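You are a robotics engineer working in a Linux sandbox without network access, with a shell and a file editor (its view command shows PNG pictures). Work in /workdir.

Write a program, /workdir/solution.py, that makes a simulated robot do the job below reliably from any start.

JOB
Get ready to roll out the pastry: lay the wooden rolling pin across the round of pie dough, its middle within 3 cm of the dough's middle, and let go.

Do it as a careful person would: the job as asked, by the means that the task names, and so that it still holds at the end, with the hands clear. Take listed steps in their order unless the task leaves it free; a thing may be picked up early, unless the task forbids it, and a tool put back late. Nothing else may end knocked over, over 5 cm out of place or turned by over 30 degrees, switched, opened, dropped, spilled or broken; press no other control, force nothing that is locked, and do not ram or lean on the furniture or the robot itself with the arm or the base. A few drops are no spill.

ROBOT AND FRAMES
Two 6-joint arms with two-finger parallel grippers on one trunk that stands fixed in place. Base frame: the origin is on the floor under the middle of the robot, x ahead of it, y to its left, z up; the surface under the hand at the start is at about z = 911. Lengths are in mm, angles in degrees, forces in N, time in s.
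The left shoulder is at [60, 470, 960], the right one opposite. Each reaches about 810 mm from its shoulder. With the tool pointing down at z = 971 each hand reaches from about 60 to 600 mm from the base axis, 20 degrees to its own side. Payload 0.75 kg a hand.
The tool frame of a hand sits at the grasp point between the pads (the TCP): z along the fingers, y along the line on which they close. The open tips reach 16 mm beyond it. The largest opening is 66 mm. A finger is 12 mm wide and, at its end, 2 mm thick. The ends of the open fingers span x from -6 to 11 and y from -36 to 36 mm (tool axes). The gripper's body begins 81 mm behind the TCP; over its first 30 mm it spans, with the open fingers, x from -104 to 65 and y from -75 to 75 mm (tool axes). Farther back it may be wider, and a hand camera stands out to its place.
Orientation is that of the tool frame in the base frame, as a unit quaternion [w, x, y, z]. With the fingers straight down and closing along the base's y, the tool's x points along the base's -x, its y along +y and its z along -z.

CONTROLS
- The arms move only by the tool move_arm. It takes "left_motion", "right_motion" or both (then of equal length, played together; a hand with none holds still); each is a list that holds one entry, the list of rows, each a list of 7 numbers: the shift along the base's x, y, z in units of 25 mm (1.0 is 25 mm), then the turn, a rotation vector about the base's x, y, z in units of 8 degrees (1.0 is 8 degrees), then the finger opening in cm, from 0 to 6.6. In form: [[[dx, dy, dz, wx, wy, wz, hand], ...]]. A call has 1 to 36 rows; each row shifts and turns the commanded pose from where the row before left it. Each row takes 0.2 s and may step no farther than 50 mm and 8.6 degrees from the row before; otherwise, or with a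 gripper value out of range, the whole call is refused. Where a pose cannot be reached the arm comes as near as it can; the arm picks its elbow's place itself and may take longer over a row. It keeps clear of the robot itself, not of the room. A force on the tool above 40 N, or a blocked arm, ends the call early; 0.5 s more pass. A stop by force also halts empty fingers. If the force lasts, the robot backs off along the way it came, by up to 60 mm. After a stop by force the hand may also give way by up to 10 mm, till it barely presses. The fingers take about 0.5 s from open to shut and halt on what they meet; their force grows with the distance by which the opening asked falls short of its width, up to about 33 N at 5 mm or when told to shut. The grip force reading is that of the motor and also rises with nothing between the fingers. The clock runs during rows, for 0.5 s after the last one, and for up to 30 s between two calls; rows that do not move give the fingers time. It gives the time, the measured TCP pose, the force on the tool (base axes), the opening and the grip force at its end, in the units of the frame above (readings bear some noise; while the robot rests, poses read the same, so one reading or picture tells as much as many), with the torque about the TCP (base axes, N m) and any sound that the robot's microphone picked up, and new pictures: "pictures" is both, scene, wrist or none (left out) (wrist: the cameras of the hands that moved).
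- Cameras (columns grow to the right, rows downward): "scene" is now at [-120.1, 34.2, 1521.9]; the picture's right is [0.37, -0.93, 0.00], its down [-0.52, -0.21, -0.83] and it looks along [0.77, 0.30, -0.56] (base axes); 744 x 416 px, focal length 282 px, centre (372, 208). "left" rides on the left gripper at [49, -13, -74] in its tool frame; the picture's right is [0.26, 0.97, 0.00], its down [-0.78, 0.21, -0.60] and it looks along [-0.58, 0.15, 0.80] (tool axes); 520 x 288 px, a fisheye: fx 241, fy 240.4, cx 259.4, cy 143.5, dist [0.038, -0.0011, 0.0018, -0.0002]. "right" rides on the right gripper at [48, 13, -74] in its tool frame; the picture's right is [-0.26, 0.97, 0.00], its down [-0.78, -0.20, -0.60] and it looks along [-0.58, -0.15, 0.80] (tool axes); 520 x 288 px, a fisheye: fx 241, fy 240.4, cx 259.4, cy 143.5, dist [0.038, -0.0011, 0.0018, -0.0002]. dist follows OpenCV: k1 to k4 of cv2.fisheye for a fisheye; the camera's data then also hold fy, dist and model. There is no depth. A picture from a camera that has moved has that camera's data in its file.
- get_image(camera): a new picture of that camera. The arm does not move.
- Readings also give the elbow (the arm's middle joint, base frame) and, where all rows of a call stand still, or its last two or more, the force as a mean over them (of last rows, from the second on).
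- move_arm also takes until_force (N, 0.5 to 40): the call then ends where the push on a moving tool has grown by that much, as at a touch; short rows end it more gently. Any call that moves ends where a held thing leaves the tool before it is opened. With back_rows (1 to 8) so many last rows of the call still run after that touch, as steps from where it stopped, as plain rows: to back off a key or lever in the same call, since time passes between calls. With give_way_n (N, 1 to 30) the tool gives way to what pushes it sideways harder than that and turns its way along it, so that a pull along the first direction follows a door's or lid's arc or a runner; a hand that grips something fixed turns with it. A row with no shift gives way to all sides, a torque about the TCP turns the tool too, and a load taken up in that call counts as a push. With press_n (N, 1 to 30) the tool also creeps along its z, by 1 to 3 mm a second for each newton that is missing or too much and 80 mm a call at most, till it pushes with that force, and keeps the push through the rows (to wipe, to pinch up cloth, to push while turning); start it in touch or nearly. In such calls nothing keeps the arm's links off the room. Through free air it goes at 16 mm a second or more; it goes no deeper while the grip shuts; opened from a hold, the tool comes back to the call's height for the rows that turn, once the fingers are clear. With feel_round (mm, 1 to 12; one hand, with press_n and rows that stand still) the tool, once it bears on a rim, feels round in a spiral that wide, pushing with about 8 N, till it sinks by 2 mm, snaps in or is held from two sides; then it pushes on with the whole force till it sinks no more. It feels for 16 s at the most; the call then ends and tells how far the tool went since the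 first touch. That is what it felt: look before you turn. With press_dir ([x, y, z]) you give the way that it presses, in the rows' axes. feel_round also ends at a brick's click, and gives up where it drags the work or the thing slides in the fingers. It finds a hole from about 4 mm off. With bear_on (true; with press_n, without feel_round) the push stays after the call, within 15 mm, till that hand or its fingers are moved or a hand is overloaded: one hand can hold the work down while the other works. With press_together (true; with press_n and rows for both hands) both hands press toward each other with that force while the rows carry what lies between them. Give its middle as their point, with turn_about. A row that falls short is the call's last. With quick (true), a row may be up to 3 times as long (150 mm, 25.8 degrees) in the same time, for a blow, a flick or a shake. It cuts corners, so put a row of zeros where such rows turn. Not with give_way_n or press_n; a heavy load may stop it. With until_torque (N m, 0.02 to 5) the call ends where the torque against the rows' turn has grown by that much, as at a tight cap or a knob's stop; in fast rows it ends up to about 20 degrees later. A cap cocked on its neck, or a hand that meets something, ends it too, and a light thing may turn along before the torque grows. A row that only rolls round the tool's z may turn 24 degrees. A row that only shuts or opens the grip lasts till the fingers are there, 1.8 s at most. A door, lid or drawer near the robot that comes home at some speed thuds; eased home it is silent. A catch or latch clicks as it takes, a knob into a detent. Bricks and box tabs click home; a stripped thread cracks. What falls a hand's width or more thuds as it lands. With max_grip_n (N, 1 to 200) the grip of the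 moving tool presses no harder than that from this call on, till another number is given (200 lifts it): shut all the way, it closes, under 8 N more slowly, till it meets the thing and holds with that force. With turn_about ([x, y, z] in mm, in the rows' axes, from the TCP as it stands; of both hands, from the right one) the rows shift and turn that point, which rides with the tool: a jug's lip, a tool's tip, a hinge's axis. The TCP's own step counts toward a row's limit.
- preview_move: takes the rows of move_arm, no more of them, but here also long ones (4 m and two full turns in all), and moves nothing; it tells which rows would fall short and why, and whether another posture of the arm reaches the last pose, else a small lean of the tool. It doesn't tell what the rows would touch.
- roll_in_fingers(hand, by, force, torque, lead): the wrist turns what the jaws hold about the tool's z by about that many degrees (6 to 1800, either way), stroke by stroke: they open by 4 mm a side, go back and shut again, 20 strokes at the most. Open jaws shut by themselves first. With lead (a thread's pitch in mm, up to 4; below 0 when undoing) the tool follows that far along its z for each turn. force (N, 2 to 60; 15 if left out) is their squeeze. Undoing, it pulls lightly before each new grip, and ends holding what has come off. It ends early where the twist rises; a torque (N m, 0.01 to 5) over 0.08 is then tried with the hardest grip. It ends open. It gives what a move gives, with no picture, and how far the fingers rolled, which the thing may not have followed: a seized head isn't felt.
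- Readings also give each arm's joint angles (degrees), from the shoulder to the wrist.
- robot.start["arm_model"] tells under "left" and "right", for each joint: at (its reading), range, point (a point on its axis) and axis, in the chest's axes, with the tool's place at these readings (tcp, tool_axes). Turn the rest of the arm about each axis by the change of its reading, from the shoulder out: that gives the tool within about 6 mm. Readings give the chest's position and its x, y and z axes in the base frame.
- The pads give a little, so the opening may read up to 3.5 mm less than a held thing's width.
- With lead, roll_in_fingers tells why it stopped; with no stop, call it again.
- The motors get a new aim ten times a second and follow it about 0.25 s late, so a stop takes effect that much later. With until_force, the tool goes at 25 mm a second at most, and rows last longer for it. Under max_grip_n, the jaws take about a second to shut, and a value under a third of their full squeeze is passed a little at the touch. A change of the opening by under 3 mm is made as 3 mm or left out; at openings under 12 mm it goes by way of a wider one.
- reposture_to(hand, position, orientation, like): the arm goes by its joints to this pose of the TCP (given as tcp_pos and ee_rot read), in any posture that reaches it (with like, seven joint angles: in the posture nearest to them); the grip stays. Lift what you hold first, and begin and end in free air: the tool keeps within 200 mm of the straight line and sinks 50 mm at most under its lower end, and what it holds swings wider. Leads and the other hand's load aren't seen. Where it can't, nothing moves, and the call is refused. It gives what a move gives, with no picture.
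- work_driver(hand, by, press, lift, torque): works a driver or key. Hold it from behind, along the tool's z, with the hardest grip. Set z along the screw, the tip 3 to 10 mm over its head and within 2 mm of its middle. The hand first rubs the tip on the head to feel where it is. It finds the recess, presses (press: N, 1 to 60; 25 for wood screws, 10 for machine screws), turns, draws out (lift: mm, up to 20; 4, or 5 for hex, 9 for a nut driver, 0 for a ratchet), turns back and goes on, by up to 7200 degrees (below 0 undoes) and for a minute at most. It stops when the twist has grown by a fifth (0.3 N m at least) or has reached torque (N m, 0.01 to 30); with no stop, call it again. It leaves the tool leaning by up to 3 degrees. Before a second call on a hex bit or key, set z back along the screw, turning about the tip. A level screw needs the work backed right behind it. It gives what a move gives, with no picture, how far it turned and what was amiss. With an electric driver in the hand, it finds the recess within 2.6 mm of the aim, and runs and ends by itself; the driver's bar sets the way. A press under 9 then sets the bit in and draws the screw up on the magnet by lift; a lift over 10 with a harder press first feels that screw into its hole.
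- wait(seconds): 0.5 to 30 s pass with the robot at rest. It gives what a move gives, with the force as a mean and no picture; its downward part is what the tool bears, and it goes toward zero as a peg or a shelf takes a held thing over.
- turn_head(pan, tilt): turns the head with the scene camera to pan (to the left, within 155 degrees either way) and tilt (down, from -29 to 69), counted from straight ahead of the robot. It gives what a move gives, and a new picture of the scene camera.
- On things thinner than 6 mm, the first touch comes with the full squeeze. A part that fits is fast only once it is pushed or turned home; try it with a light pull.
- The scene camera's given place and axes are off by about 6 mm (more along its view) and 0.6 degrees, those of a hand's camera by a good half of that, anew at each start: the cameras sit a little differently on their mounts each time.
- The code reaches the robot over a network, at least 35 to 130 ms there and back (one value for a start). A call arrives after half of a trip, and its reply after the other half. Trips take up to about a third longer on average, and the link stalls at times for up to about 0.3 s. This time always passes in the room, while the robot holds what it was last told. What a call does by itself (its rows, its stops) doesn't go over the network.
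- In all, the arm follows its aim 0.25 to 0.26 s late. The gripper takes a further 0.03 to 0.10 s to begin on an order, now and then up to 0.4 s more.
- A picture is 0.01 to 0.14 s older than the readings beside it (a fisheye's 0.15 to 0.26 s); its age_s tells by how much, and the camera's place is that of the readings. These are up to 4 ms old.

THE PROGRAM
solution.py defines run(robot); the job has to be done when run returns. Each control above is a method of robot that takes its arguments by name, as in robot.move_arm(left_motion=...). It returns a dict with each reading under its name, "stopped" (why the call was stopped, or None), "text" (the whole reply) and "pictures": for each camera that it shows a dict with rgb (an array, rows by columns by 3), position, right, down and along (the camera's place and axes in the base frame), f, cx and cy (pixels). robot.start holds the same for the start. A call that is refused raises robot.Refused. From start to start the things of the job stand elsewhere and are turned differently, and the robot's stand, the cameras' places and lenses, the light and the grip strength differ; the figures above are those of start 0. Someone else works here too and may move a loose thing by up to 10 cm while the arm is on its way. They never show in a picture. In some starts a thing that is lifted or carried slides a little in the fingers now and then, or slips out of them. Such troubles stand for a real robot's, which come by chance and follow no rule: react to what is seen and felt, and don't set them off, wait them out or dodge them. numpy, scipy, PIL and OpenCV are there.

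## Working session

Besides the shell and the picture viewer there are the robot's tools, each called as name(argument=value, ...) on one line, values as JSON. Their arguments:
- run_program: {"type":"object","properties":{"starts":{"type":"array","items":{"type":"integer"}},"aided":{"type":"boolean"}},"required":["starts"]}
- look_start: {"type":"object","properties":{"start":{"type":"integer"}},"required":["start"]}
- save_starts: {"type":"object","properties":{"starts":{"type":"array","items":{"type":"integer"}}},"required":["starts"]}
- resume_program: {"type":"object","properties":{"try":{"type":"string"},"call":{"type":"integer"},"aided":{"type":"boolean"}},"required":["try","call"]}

Start 0 reads:
time_s: 0.0
left_tcp_pos: [337.0, 248.5, 1102.9]
left_ee_rot: [-0.004, -0.001, 1.0, 0.004]
left_contact_force: [0.1, -0.6, 0.3]
left_moment: [-0.02, -0.05, -0.02]
left_opening: 66.0
left_gripper_force: 0.1
left_joint angles: [38.7, 0.1, 0.0, 81.8, -0.1, 98.8, 38.7]
left_elbow: [107.0, 432.1, 1260.2]
right_tcp_pos: [300.2, -470.1, 1157.7]
right_ee_rot: [-0.003, -0.002, 1.0, -0.002]
right_contact_force: [-0.1, 0.8, -0.7]
right_moment: [0.0, 0.01, -0.02]
right_opening: 66.0
right_gripper_force: 0.0
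right_joint angles: [0.2, -19.3, 0.0, 90.9, -0.2, 108.9, -0.2]
right_elbow: [17.2, -470.0, 1263.0]
chest position: [0.3, 0.1, 960.0]
chest axes: [[1.0, 0.0, 0.0], [0.0, 1.0, 0.0], [0.0, 0.0, 1.0]]
head pan, tilt: [21.5, 34.1]
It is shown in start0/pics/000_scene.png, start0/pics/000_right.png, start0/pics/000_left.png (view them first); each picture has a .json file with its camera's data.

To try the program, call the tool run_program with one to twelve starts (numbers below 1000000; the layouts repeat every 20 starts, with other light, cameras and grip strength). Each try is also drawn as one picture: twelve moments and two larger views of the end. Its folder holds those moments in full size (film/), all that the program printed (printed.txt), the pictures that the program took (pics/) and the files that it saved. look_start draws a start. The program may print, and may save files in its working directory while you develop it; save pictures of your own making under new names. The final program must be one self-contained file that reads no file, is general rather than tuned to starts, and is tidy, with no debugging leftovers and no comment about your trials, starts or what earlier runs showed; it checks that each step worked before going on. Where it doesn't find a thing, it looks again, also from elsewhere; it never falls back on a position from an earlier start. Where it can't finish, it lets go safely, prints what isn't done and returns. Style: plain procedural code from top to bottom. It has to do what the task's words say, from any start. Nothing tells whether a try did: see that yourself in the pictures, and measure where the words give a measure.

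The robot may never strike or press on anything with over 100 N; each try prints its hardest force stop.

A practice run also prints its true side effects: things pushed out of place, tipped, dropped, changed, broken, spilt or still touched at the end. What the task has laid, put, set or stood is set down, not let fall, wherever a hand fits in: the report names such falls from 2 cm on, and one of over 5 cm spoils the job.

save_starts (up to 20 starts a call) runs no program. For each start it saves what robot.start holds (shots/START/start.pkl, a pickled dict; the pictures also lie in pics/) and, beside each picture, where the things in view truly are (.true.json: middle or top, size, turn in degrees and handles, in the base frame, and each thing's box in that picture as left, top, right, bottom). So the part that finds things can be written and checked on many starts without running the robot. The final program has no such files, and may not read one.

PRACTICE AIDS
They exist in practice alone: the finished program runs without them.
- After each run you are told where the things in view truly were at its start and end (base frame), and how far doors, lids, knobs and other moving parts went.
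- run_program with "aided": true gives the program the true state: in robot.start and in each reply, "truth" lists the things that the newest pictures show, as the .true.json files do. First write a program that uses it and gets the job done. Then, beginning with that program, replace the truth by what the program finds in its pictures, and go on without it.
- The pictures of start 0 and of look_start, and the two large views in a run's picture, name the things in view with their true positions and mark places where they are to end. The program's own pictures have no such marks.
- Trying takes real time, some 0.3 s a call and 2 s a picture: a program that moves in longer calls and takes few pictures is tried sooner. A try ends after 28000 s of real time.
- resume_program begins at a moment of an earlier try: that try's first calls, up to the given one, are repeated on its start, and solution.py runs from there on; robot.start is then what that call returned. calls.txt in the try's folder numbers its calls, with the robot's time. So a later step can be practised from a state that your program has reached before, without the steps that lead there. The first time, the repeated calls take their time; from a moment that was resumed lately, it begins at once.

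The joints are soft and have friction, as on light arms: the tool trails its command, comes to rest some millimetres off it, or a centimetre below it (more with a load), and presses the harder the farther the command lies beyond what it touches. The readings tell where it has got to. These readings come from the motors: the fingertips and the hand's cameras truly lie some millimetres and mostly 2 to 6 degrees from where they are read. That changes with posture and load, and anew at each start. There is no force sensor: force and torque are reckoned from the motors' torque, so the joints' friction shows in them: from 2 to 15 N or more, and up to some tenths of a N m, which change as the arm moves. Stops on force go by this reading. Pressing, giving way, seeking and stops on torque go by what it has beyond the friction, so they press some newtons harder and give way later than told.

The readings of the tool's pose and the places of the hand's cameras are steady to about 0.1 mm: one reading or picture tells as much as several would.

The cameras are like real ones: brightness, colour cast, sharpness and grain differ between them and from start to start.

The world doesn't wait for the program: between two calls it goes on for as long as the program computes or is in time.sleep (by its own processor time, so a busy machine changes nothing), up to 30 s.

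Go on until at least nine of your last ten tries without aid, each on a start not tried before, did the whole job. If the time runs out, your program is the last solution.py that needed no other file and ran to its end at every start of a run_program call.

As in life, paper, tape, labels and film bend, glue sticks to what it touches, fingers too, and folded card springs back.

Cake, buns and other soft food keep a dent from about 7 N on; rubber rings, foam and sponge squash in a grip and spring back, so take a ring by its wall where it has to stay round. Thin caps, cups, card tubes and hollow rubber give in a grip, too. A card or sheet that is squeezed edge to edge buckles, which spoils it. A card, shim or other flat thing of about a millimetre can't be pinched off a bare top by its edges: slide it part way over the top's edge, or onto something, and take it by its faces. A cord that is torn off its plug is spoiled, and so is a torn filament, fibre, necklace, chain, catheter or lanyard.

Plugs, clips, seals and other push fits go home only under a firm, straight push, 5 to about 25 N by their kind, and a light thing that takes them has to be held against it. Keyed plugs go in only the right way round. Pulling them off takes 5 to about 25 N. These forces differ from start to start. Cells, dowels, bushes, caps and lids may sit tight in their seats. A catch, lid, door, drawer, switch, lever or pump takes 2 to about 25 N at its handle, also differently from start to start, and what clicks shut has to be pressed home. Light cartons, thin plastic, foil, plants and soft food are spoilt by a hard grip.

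```bash
cd /workdir; ls -laR . | head -60; cat start0/pics/*.json
```

```text
.:
total 16
drwxr-xr-x  4 agent agent 4096 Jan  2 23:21 .
drwxr-xr-x 22 root  root  4096 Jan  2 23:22 ..
drwxr-xr-x  2 agent agent 4096 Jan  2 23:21 pics
drwxr-xr-x  3 agent agent 4096 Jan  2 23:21 start0

./pics:
total 8
drwxr-xr-x 2 agent agent 4096 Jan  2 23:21 .
drwxr-xr-x 4 agent agent 4096 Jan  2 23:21 ..

./start0:
total 12
drwxr-xr-x 3 agent agent 4096 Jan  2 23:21 .
drwxr-xr-x 4 agent agent 4096 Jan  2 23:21 ..
drwxr-xr-x 2 agent agent 4096 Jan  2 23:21 pics

./start0/pics:
total 924
drwxr-xr-x 2 agent agent   4096 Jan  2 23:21 .
drwxr-xr-x 3 agent agent   4096 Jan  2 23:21 ..
-rw-r--r-- 1 agent agent    270 Jan  1  1970 000_left.json
-rw-r--r-- 1 agent agent 199422 Jan  1  1970 000_left.png
-rw-r--r-- 1 agent agent    273 Jan  1  1970 000_right.json
-rw-r--r-- 1 agent agent 247113 Jan  1  1970 000_right.png
-rw-r--r-- 1 agent agent    193 Jan  1  1970 000_scene.json
-rw-r--r-- 1 agent agent 472627 Jan  1  1970 000_scene.png
{"position": [287.4, 234.5, 1176.8], "right": [-0.2567, 0.9664, 0.0098], "down": [0.78, 0.2011, 0.5927], "along": [0.5708, 0.1598, -0.8054], "f": 241.0, "cx": 259.4, "cy": 143.5, "fy": 240.4, "dist": [0.038, -0.0011, 0.0018, -0.0002], "model": "fisheye", "age_s": 0.186}{"position": [251.7, -457.4, 1232.3], "right": [0.2522, 0.9677, -0.005], "down": [0.7807, -0.2004, 0.5919], "along": [0.5717, -0.1532, -0.806], "f": 241.0, "cx": 259.4, "cy": 143.5, "fy": 240.4, "dist": [0.038, -0.0011, 0.0018, -0.0002], "model": "fisheye", "age_s": 0.208}{"position": [-120.1, 34.2, 1521.9], "right": [0.3666, -0.9304, 0.0], "down": [-0.5222, -0.2057, -0.8277], "along": [0.77, 0.3034, -0.5612], "f": 281.8, "cx": 372.0, "cy": 208.0, "age_s": 0.04}
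```

View /workdir/start0/pics/000_scene.png

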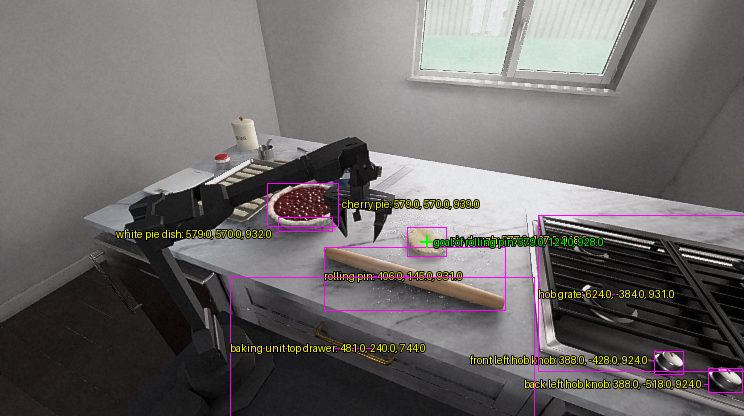

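View /workdir/start0/pics/000_left.png

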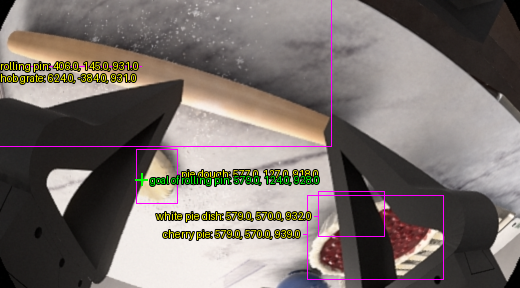

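View /workdir/start0/pics/000_right.png

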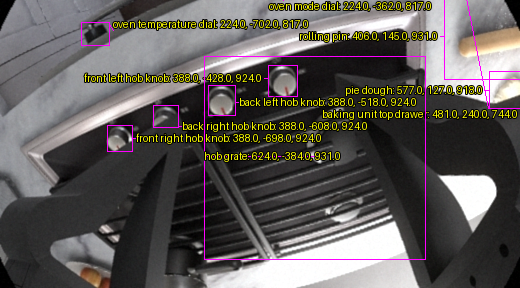

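save_starts(starts=[0,1,2,3,4,5,6,7,8,9,10,11,12,13,14,15,16,17,18,19])

```text
shots/0: start.pkl, pics/000_scene.true.json, pics/000_right.true.json, pics/000_left.true.json
shots/1: start.pkl, pics/000_scene.true.json, pics/000_right.true.json, pics/000_left.true.json
shots/2: start.pkl, pics/000_scene.true.json, pics/000_right.true.json, pics/000_left.true.json
shots/3: start.pkl, pics/000_scene.true.json, pics/000_right.true.json, pics/000_left.true.json
shots/4: start.pkl, pics/000_scene.true.json, pics/000_right.true.json, pics/000_left.true.json
shots/5: start.pkl, pics/000_scene.true.json, pics/000_right.true.json, pics/000_left.true.json
shots/6: start.pkl, pics/000_scene.true.json, pics/000_right.true.json, pics/000_left.true.json
shots/7: start.pkl, pics/000_scene.true.json, pics/000_right.true.json, pics/000_left.true.json
shots/8: start.pkl, pics/000_scene.true.json, pics/000_right.true.json, pics/000_left.true.json
shots/9: start.pkl, pics/000_scene.true.json, pics/000_right.true.json, pics/000_left.true.json
shots/10: start.pkl, pics/000_scene.true.json, pics/000_right.true.json, pics/000_left.true.json
shots/11: start.pkl, pics/000_scene.true.json, pics/000_right.true.json, pics/000_left.true.json
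shots/12: start.pkl, pics/000_scene.true.json, pics/000_right.true.json, pics/000_left.true.json
shots/13: start.pkl, pics/000_scene.true.json, pics/000_right.true.json, pics/000_left.true.json
shots/14: start.pkl, pics/000_scene.true.json, pics/000_right.true.json, pics/000_left.true.json
shots/15: start.pkl, pics/000_scene.true.json, pics/000_right.true.json, pics/000_left.true.json
shots/16: start.pkl, pics/000_scene.true.json, pics/000_right.true.json, pics/000_left.true.json
shots/17: start.pkl, pics/000_scene.true.json, pics/000_right.true.json, pics/000_left.true.json
shots/18: start.pkl, pics/000_scene.true.json, pics/000_right.true.json, pics/000_left.true.json
shots/19: start.pkl, pics/000_scene.true.json, pics/000_right.true.json, pics/000_left.true.json
```

```bash
cd /workdir; ls shots/0 shots/0/pics; cat shots/0/pics/000_scene.true.json; python3 -c "
import pickle
d=pickle.load(open('shots/0/start.pkl','rb'))
for k,v in d.items():
    if k!='pictures': print(k,':',v)
for k,v in d['pictures'].items(): print(k,{a:(b if a!='rgb' else b.shape) for a,b in v.items()})
"; nproc; python3 -V; pip list 2>/dev/null
```

```text
shots/0:
pics
start.pkl

shots/0/pics:
000_left.json
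000_left.png
000_left.true.json
000_right.json
000_right.png
000_right.true.json
000_scene.json
000_scene.png
000_scene.true.json
{"time_s": 0.0, "things": [{"name": "rolling pin", "centre": [406.0, 145.0, 931.0], "size": [500.0, 41.0, 41.0], "yaw": -90.0, "tilt": 0, "foot_top_z": [910.0, 951.0], "box": [324, 247, 505, 310]}, {"name": "pie dough", "centre": [577.0, 127.0, 918.0], "corners": [[639.0, 157.0, 915.0], [569.0, 186.0, 914.0], [517.0, 113.0, 915.0], [595.0, 69.0, 918.0]], "top_z": 927.0, "box": [407, 227, 446, 256]}, {"name": "front left hob knob", "centre": [388.0, -428.0, 924.0], "handles": [[388.0, -428.0, 929.0]], "moves": "turns", "axis": [0.0, 0.0, 1.0], "pivot": [388.0, -428.0, 912.0], "now": 0.0, "shut_open": [0.0, 180.0], "box": [654, 351, 683, 374]}, {"name": "back left hob knob", "centre": [388.0, -518.0, 924.0], "handles": [[388.0, -518.0, 929.0]], "moves": "turns", "axis": [0.0, 0.0, 1.0], "pivot": [388.0, -518.0, 912.0], "now": 0.0, "shut_open": [0.0, 180.0], "box": [708, 368, 742, 392]}, {"name": "back right hob knob", "centre": [388.0, -608.0, 924.0], "handles": [[388.0, -608.0, 929.0]], "moves": "turns", "axis": [0.0, 0.0, 1.0], "pivot": [388.0, -608.0, 912.0], "now": 0.0, "shut_open": [0.0, 180.0]}, {"name": "front right hob knob", "centre": [388.0, -698.0, 924.0], "handles": [[388.0, -698.0, 929.0]], "moves": "turns", "axis": [0.0, 0.0, 1.0], "pivot": [388.0, -698.0, 912.0], "now": 0.0, "shut_open": [0.0, 180.0]}, {"name": "oven mode dial", "centre": [224.0, -362.0, 817.0], "handles": [[221.0, -362.0, 817.0]], "moves": "turns", "axis": [1.0, 0.0, 0.0], "pivot": [235.0, -362.0, 817.0], "now": 0.0, "shut_open": [0.0, 270.0]}, {"name": "baking unit top drawer", "centre": [481.0, 240.0, 744.0], "handles": [[241.0, 240.0, 771.0]], "moves": "slides",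 "axis": [-1.0, 0.0, 0.0], "now": 0.0, "shut_open": [0.0, 420.0], "box": [230, 277, 534, 416]}, {"name": "hob grate", "centre": [624.0, -384.0, 931.0], "size": [352.0, 411.0, 38.0], "yaw": -90.0, "tilt": 0, "foot_top_z": [912.0, 950.0], "box": [538, 215, 744, 371]}, {"name": "oven temperature dial", "centre": [224.0, -702.0, 817.0], "handles": [[221.0, -702.0, 817.0]], "moves": "turns", "axis": [1.0, 0.0, 0.0], "pivot": [235.0, -702.0, 817.0], "now": 0.0, "shut_open": [0.0, 260.0]}, {"name": "cherry pie", "centre": [579.0, 570.0, 939.0], "size": [266.0, 266.0, 44.0], "yaw": -90.0, "tilt": 0, "foot_top_z": [917.0, 961.0], "box": [267, 183, 338, 226]}, {"name": "white pie dish", "centre": [579.0, 570.0, 932.0], "size": [252.0, 254.0, 45.0], "yaw": -90.0, "tilt": 0, "foot_top_z": [910.0, 955.0], "box": [278, 217, 332, 231]}]}stopped : None
text : time_s: 0.0
left_tcp_pos: [337.0, 248.5, 1102.9]
left_ee_rot: [-0.004, -0.001, 1.0, 0.004]
left_contact_force: [0.1, -0.6, 0.3]
left_moment: [-0.02, -0.05, -0.02]
left_opening: 66.0
left_gripper_force: 0.1
left_joint angles: [38.7, 0.1, 0.0, 81.8, -0.1, 98.8, 38.7]
left_elbow: [107.0, 432.1, 1260.2]
right_tcp_pos: [300.2, -470.1, 1157.7]
right_ee_rot: [-0.003, -0.002, 1.0, -0.002]
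right_contact_force: [-0.1, 0.8, -0.7]
right_moment: [0.0, 0.01, -0.02]
right_opening: 66.0
right_gripper_force: 0.0
right_joint angles: [0.2, -19.3, 0.0, 90.9, -0.2, 108.9, -0.2]
right_elbow: [17.2, -470.0, 1263.0]
chest position: [0.3, 0.1, 960.0]
chest axes: [[1.0, 0.0, 0.0], [0.0, 1.0, 0.0], [0.0, 0.0, 1.0]]
head pan, tilt: [21.5, 34.1]
time_s : 0.0
left_tcp_pos : [337.0, 248.5, 1102.9]
left_ee_rot : [-0.004, -0.001, 1.0, 0.004]
left_contact_force : [0.1, -0.6, 0.3]
left_moment : [-0.02, -0.05, -0.02]
left_opening : 66.0
left_gripper_force : 0.1
left_joint angles : [38.7, 0.1, 0.0, 81.8, -0.1, 98.8, 38.7]
left_elbow : [107.0, 432.1, 1260.2]
right_tcp_pos : [300.2, -470.1, 1157.7]
right_ee_rot : [-0.003, -0.002, 1.0, -0.002]
right_contact_force : [-0.1, 0.8, -0.7]
right_moment : [0.0, 0.01, -0.02]
right_opening : 66.0
right_gripper_force : 0.0
right_joint angles : [0.2, -19.3, 0.0, 90.9, -0.2, 108.9, -0.2]
right_elbow : [17.2, -470.0, 1263.0]
chest position : [0.3, 0.1, 960.0]
chest axes : [[1.0, 0.0, 0.0], [0.0, 1.0, 0.0], [0.0, 0.0, 1.0]]
head pan, tilt : [21.5, 34.1]
arm_model : {'left': {'at': [38.7, 0.1, 0.0, 81.76, -0.08, 98.8, 38.71], 'range': [[-175.0, 175.0], [-104.0, 70.0], [0.0, 0.0], [2.0, 178.0], [-175.0, 175.0], [-105.0, 126.0], [-175.0, 175.0]], 'point': [[60.0, 470.0, -48.0], [60.0, 470.0, 0.0], [60.0, 470.0, 0.0], [106.9, 432.4, 299.9], [261.4, 308.7, 328.2], [338.7, 246.8, 342.4], [337.8, 247.6, 237.7]], 'axis': [[0.0, 0.0, -1.0], [0.6252, 0.7805, 0.0], [0.0, 0.0, 0.0], [0.6252, 0.7805, 0.0], [-0.7726, 0.6189, -0.1417], [0.6251, 0.7806, 0.0014], [0.0082, -0.0083, 0.9999]], 'slides': [False, False, False, False, False, False, False], 'tcp': [337.1, 248.4, 142.7], 'tool_axes': [[-1.0, -0.0012, 0.0074], [-0.0011, 1.0, 0.0083], [-0.0074, 0.0083, -0.9999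]]}, 'right': {'at': [0.15, -19.28, 0.0, 90.9, -0.2, 108.86, -0.2], 'range': [[-175.0, 175.0], [-104.0, 70.0], [0.0, 0.0], [2.0, 178.0], [-175.0, 175.0], [-105.0, 126.0], [-175.0, 175.0]], 'point': [[60.0, -470.0, -48.1], [60.0, -470.0, 0.0], [60.0, -470.0, 0.0], [17.1, -470.1, 302.8], [206.9, -469.6, 365.9], [301.8, -469.3, 397.5], [301.0, -469.7, 292.7]], 'axis': [[0.0, 0.0, 1.0], [-0.0027, 1.0, 0.0], [0.0, 0.0, 0.0], [-0.0027, 1.0, 0.0], [0.9489, 0.0026, 0.3154], [-0.0016, 1.0, -0.0033], [-0.0083, -0.0033, -1.0]], 'slides': [False, False, False, False, False, False, False], 'tcp': [300.2, -470.0, 197.7], 'tool_axes': [[-1.0, -0.0043, 0.0076], [-0.0043, 1.0, -0.0032], [-0.0075, -0.0033, -1.0]]}}
scene {'position': array([-120.1,   34.2, 1521.9]), 'right': array([ 0.3666, -0.9304,  0.    ]), 'down': array([-0.5222, -0.2057, -0.8277]), 'along': array([ 0.77  ,  0.3034, -0.5612]), 'f': 281.8, 'cx': 372.0, 'cy': 208.0, 'age_s': 0.04, 'rgb': (416, 744, 3)}
right {'position': array([ 251.7, -457.4, 1232.3]), 'right': array([ 0.2522,  0.9677, -0.005 ]), 'down': array([ 0.7807, -0.2004,  0.5919]), 'along': array([ 0.5717, -0.1532, -0.806 ]), 'f': 241.0, 'cx': 259.4, 'cy': 143.5, 'fy': 240.4, 'dist': array([ 0.038 , -0.0011,  0.0018, -0.0002]), 'model': 'fisheye', 'age_s': 0.208, 'rgb': (288, 520, 3)}
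left {'position': array([ 287.4,  234.5, 1176.8]), 'right': array([-0.2567,  0.9664,  0.0098]), 'down': array([0.78  , 0.2011, 0.5927]), 'along': array([ 0.5708,  0.1598, -0.8054]), 'f': 241.0, 'cx': 259.4, 'cy': 143.5, 'fy': 240.4, 'dist': array([ 0.038 , -0.0011,  0.0018, -0.0002]), 'model': 'fisheye', 'age_s': 0.186, 'rgb': (288, 520, 3)}
2
Python 3.13.15
```

```bash
cd /workdir; cat > ov.py <<'E'
import pickle,json,numpy as np
from PIL import Image
for s in range(20):
    d=pickle.load(open(f'shots/{s}/start.pkl','rb'))
    t=json.load(open(f'shots/{s}/pics/000_scene.true.json'))
    print(s,d['left_tcp_pos'],d['right_tcp_pos'],d['head pan, tilt'] if 'head pan, tilt' in d else None,d['pictures']['scene']['position'],d['pictures']['scene']['f'])
    for o in (t if isinstance(t,list) else t.get('things',t)):
        if any(k in str(o) for k in('rolling','dough')): print('    ',o)
for g in range(4):
    W=Image.new('RGB',(744*2,416*3))
    for i in range(6):
        s=g*6+i
        if s<20:
            d=pickle.load(open(f'shots/{s}/start.pkl','rb'))
            W.paste(Image.fromarray(d['pictures']['scene']['rgb']),((i%2)*744,(i//2)*416))
    W.save(f'pics/ov{g}.png')
E
python3 ov.py
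```

```text
0 [337.0, 248.5, 1102.9] [300.2, -470.1, 1157.7] [21.5, 34.1] [-120.1   34.2 1521.9] 281.8
     {'name': 'rolling pin', 'centre': [406.0, 145.0, 931.0], 'size': [500.0, 41.0, 41.0], 'yaw': -90.0, 'tilt': 0, 'foot_top_z': [910.0, 951.0], 'box': [324, 247, 505, 310]}
     {'name': 'pie dough', 'centre': [577.0, 127.0, 918.0], 'corners': [[639.0, 157.0, 915.0], [569.0, 186.0, 914.0], [517.0, 113.0, 915.0], [595.0, 69.0, 918.0]], 'top_z': 927.0, 'box': [407, 227, 446, 256]}
1 [275.8, 91.0, 1101.2] [267.6, -113.4, 1101.5] [15.9, 42.1] [-122.4   24.1 1509.3] 291.3
     {'name': 'rolling pin', 'centre': [391.0, -6.0, 931.0], 'size': [500.0, 41.0, 41.0], 'yaw': -90.0, 'tilt': 0, 'foot_top_z': [910.0, 951.0], 'box': [348, 222, 551, 272]}
     {'name': 'pie dough', 'centre': [669.0, -50.0, 918.0], 'corners': [[711.0, -96.0, 915.0], [711.0, -6.0, 918.0], [613.0, -11.0, 915.0], [622.0, -87.0, 914.0]], 'top_z': 927.0, 'box': [446, 173, 483, 201]}
2 [293.1, 199.7, 1102.0] [283.1, -61.3, 1101.1] [0.6, 50.5] [-1.2680e+02  8.0000e-01  1.4969e+03] 279.6
     {'name': 'rolling pin', 'centre': [419.0, 81.0, 931.0], 'size': [500.0, 41.0, 41.0], 'yaw': -90.0, 'tilt': 0, 'foot_top_z': [910.0, 951.0], 'box': [256, 181, 433, 196]}
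     {'name': 'pie dough', 'centre': [580.0, 181.0, 918.0], 'corners': [[627.0, 144.0, 918.0], [613.0, 241.0, 915.0], [543.0, 229.0, 918.0], [538.0, 135.0, 915.0]], 'top_z': 927.0, 'box': [301, 143, 338, 168]}
3 [339.9, 244.4, 1103.3] [285.5, -51.1, 1101.6] [-7.7, 54.6] [-131.8  -10.1 1491.3] 319.1
     {'name': 'rolling pin', 'centre': [294.0, 49.0, 931.0], 'size': [500.0, 41.0, 41.0], 'yaw': -90.0, 'tilt': 0, 'foot_top_z': [910.0, 951.0], 'box': [205, 183, 435, 221]}
     {'name': 'pie dough', 'centre': [443.0, 77.0, 918.0], 'corners': [[502.0, 67.0, 918.0], [442.0, 145.0, 915.0], [387.0, 100.0, 918.0], [429.0, 16.0, 915.0]], 'top_z': 927.0, 'box': [282, 140, 335, 178]}
4 [292.9, 200.2, 1102.3] [282.6, -67.8, 1101.6] [20.3, 46.6] [-128.2   29.2 1502.5] 292.6
     {'name': 'rolling pin', 'centre': [342.0, 82.0, 931.0], 'size': [500.0, 41.0, 41.0], 'yaw': -90.0, 'tilt': 0, 'foot_top_z': [910.0, 951.0], 'box': [321, 201, 520, 268]}
     {'name': 'pie dough', 'centre': [494.0, 89.0, 918.0], 'corners': [[554.0, 82.0, 918.0], [491.0, 151.0, 915.0], [434.0, 82.0, 918.0], [513.0, 23.0, 915.0]], 'top_z': 927.0, 'box': [402, 181, 448, 212]}
5 [373.3, 338.4, 1102.2] [287.3, -41.1, 1100.7] [8.1, 55.2] [-132.5   10.6 1490.6] 252.0
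     {'name': 'rolling pin', 'centre': [431.0, 60.0, 931.0], 'size': [500.0, 41.0, 41.0], 'yaw': -90.0, 'tilt': 0, 'foot_top_z': [910.0, 951.0], 'box': [301, 147, 466, 172]}
     {'name': 'pie dough', 'centre': [594.0, 193.0, 918.0], 'corners': [[662.0, 191.0, 915.0], [620.0, 248.0, 918.0], [534.0, 210.0, 915.0], [582.0, 134.0, 918.0]], 'top_z': 927.0, 'box': [332, 112, 365, 139]}
6 [303.3, 183.4, 1101.8] [274.3, -94.5, 1100.9] [-2.3, 38.3] [-116.3   -3.6 1515.2] 302.5
     {'name': 'rolling pin', 'centre': [333.0, 53.0, 931.0], 'size': [500.0, 41.0, 41.0], 'yaw': -90.0, 'tilt': 0, 'foot_top_z': [910.0, 951.0], 'box': [222, 274, 440, 297]}
     {'name': 'pie dough', 'centre': [554.0, 19.0, 918.0], 'corners': [[589.0, -35.0, 915.0], [583.0, 81.0, 915.0], [514.0, 65.0, 918.0], [515.0, -29.0, 915.0]], 'top_z': 927.0, 'box': [325, 212, 371, 241]}
7 [302.0, 290.5, 1178.9] [286.2, -48.5, 1101.3] [27.6, 49.3] [-134.8   37.8 1498.7] 293.2
     {'name': 'rolling pin', 'centre': [300.0, 161.0, 931.0], 'size': [500.0, 41.0, 41.0], 'yaw': -90.0, 'tilt': 0, 'foot_top_z': [910.0, 951.0], 'box': [323, 182, 518, 268]}
     {'name': 'pie dough', 'centre': [599.0, 116.0, 918.0], 'corners': [[641.0, 70.0, 915.0], [641.0, 159.0, 918.0], [543.0, 155.0, 915.0], [548.0, 84.0, 918.0]], 'top_z': 927.0, 'box': [442, 144, 483, 175]}
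8 [391.2, 339.9, 1103.1] [286.9, -45.9, 1100.9] [18.6, 38.2] [-120.9   29.  1515.4] 276.8
     {'name': 'rolling pin', 'centre': [425.0, 84.0, 931.0], 'size': [500.0, 41.0, 41.0], 'yaw': -90.0, 'tilt': 0, 'foot_top_z': [910.0, 951.0], 'box': [331, 229, 510, 282]}
     {'name': 'pie dough', 'centre': [587.0, 179.0, 918.0], 'corners': [[645.0, 191.0, 914.0], [569.0, 239.0, 915.0], [530.0, 158.0, 918.0], [621.0, 119.0, 915.0]], 'top_z': 927.0, 'box': [377, 203, 415, 229]}
9 [296.0, 194.7, 1103.1] [300.1, -470.2, 1157.6] [10.4, 52.2] [-129.8   14.2 1494.6] 278.5
     {'name': 'rolling pin', 'centre': [327.0, 148.0, 931.0], 'size': [500.0, 41.0, 41.0], 'yaw': -90.0, 'tilt': 0, 'foot_top_z': [910.0, 951.0], 'box': [262, 179, 450, 217]}
     {'name': 'pie dough', 'centre': [563.0, 89.0, 918.0], 'corners': [[623.0, 84.0, 918.0], [557.0, 157.0, 915.0], [505.0, 102.0, 914.0], [554.0, 27.0, 915.0]], 'top_z': 927.0, 'box': [366, 133, 408, 160]}
10 [333.6, 253.5, 1102.6] [300.1, -470.0, 1158.2] [24.7, 44.7] [-129.1   35.7 1505.3] 324.5
     {'name': 'rolling pin', 'centre': [354.0, 161.0, 931.0], 'size': [500.0, 41.0, 41.0], 'yaw': -90.0, 'tilt': 0, 'foot_top_z': [910.0, 951.0], 'box': [318, 201, 529, 281]}
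     {'name': 'pie dough', 'centre': [558.0, 78.0, 918.0], 'corners': [[616.0, 94.0, 918.0], [530.0, 141.0, 915.0], [497.0, 77.0, 918.0], [570.0, 17.0, 915.0]], 'top_z': 927.0, 'box': [442, 180, 493, 213]}
11 [295.8, 296.1, 1176.7] [287.9, -40.0, 1101.3] [18.6, 51.8] [-132.1   25.2 1495.2] 342.7
     {'name': 'rolling pin', 'centre': [444.0, 116.0, 931.0], 'size': [500.0, 41.0, 41.0], 'yaw': -90.0, 'tilt': 0, 'foot_top_z': [910.0, 951.0], 'box': [311, 136, 525, 195]}
     {'name': 'pie dough', 'centre': [563.0, 249.0, 918.0], 'corners': [[609.0, 288.0, 918.0], [511.0, 294.0, 915.0], [512.0, 218.0, 914.0], [600.0, 199.0, 915.0]], 'top_z': 927.0, 'box': [350, 108, 397, 143]}
12 [366.0, 287.5, 1103.5] [285.1, -52.7, 1100.7] [19.5, 39.8] [-122.6   29.9 1512.8] 322.3
     {'name': 'rolling pin', 'centre': [347.0, 84.0, 931.0], 'size': [500.0, 41.0, 41.0], 'yaw': -90.0, 'tilt': 0, 'foot_top_z': [910.0, 951.0], 'box': [317, 242, 539, 315]}
     {'name': 'pie dough', 'centre': [533.0, 183.0, 918.0], 'corners': [[595.0, 174.0, 915.0], [538.0, 243.0, 918.0], [465.0, 176.0, 915.0], [521.0, 125.0, 914.0]], 'top_z': 927.0, 'box': [378, 203, 420, 237]}
13 [306.3, 178.2, 1101.8] [283.0, -64.5, 1101.0] [3.4, 43.8] [-120.7    5.1 1506.6] 344.2
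     {'name': 'rolling pin', 'centre': [295.0, 122.0, 931.0], 'size': [500.0, 41.0, 41.0], 'yaw': -90.0, 'tilt': 0, 'foot_top_z': [910.0, 951.0], 'box': [205, 251, 452, 281]}
     {'name': 'pie dough', 'centre': [434.0, 25.0, 918.0], 'corners': [[489.0, 46.0, 914.0], [407.0, 82.0, 915.0], [381.0, -4.0, 918.0], [476.0, -29.0, 915.0]], 'top_z': 927.0, 'box': [352, 203, 404, 247]}
14 [266.0, 116.9, 1101.7] [301.1, -187.5, 1139.8] [-8.4, 31.5] [-113.2  -13.7 1526.3] 250.4
     {'name': 'rolling pin', 'centre': [398.0, -40.0, 931.0], 'size': [500.0, 41.0, 41.0], 'yaw': -90.0, 'tilt': 0, 'foot_top_z': [910.0, 951.0], 'box': [265, 272, 436, 304]}
     {'name': 'pie dough', 'centre': [674.0, -56.0, 918.0], 'corners': [[721.0, -97.0, 915.0], [710.0, -8.0, 918.0], [613.0, -25.0, 915.0], [627.0, -95.0, 918.0]], 'top_z': 927.0, 'box': [337, 223, 367, 247]}
15 [349.9, 317.2, 1102.4] [300.5, -469.5, 1157.6] [3.1, 60.1] [-137.7    3.7 1484.4] 255.9
     {'name': 'rolling pin', 'centre': [337.0, 112.0, 931.0], 'size': [500.0, 41.0, 41.0], 'yaw': -90.0, 'tilt': 0, 'foot_top_z': [910.0, 951.0], 'box': [254, 149, 432, 168]}
     {'name': 'pie dough', 'centre': [461.0, 97.0, 918.0], 'corners': [[521.0, 91.0, 918.0], [456.0, 165.0, 915.0], [403.0, 116.0, 918.0], [451.0, 35.0, 915.0]], 'top_z': 927.0, 'box': [330, 116, 372, 146]}
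16 [337.2, 249.0, 1102.6] [286.7, -48.7, 1100.9] [3.7, 47.7] [-124.1    5.4 1501. ] 320.6
     {'name': 'rolling pin', 'centre': [307.0, 33.0, 931.0], 'size': [500.0, 41.0, 41.0], 'yaw': -90.0, 'tilt': 0, 'foot_top_z': [910.0, 951.0], 'box': [261, 224, 490, 249]}
     {'name': 'pie dough', 'centre': [523.0, 106.0, 918.0], 'corners': [[582.0, 93.0, 918.0], [526.0, 174.0, 915.0], [468.0, 133.0, 918.0], [505.0, 46.0, 915.0]], 'top_z': 927.0, 'box': [326, 158, 375, 191]}
17 [260.8, 365.4, 1103.4] [300.3, -470.2, 1157.3] [10.2, 47.2] [-124.9   14.8 1501.6] 257.5
     {'name': 'rolling pin', 'centre': [329.0, 198.0, 931.0], 'size': [500.0, 41.0, 41.0], 'yaw': -90.0, 'tilt': 0, 'foot_top_z': [910.0, 951.0], 'box': [257, 202, 425, 238]}
     {'name': 'pie dough', 'centre': [453.0, 189.0, 918.0], 'corners': [[495.0, 143.0, 915.0], [495.0, 232.0, 918.0], [397.0, 228.0, 915.0], [402.0, 157.0, 918.0]], 'top_z': 927.0, 'box': [333, 179, 370, 209]}
18 [298.7, 191.1, 1102.2] [281.4, -70.6, 1101.6] [33.3, 39.9] [-132.1   49.2 1512.7] 273.3
     {'name': 'rolling pin', 'centre': [394.0, 172.0, 931.0], 'size': [500.0, 41.0, 41.0], 'yaw': -90.0, 'tilt': 0, 'foot_top_z': [910.0, 951.0], 'box': [360, 214, 535, 299]}
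     {'name': 'pie dough', 'centre': [565.0, 20.0, 918.0], 'corners': [[622.0, -5.0, 915.0], [585.0, 76.0, 918.0], [497.0, 32.0, 915.0], [537.0, -33.0, 914.0]], 'top_z': 927.0, 'box': [485, 222, 526, 256]}
19 [336.2, 249.0, 1102.6] [280.1, -75.2, 1101.2] [-3.7, 46.8] [-123.4   -5.5 1502.2] 285.6
     {'name': 'rolling pin', 'centre': [299.0, 59.0, 931.0], 'size': [500.0, 41.0, 41.0], 'yaw': -90.0, 'tilt': 0, 'foot_top_z': [910.0, 951.0], 'box': [227, 234, 433, 260]}
     {'name': 'pie dough', 'centre': [635.0, 166.0, 918.0], 'corners': [[688.0, 137.0, 918.0], [657.0, 231.0, 915.0], [587.0, 202.0, 914.0], [601.0, 113.0, 915.0]], 'top_z': 927.0, 'box': [281, 156, 323, 180]}
```

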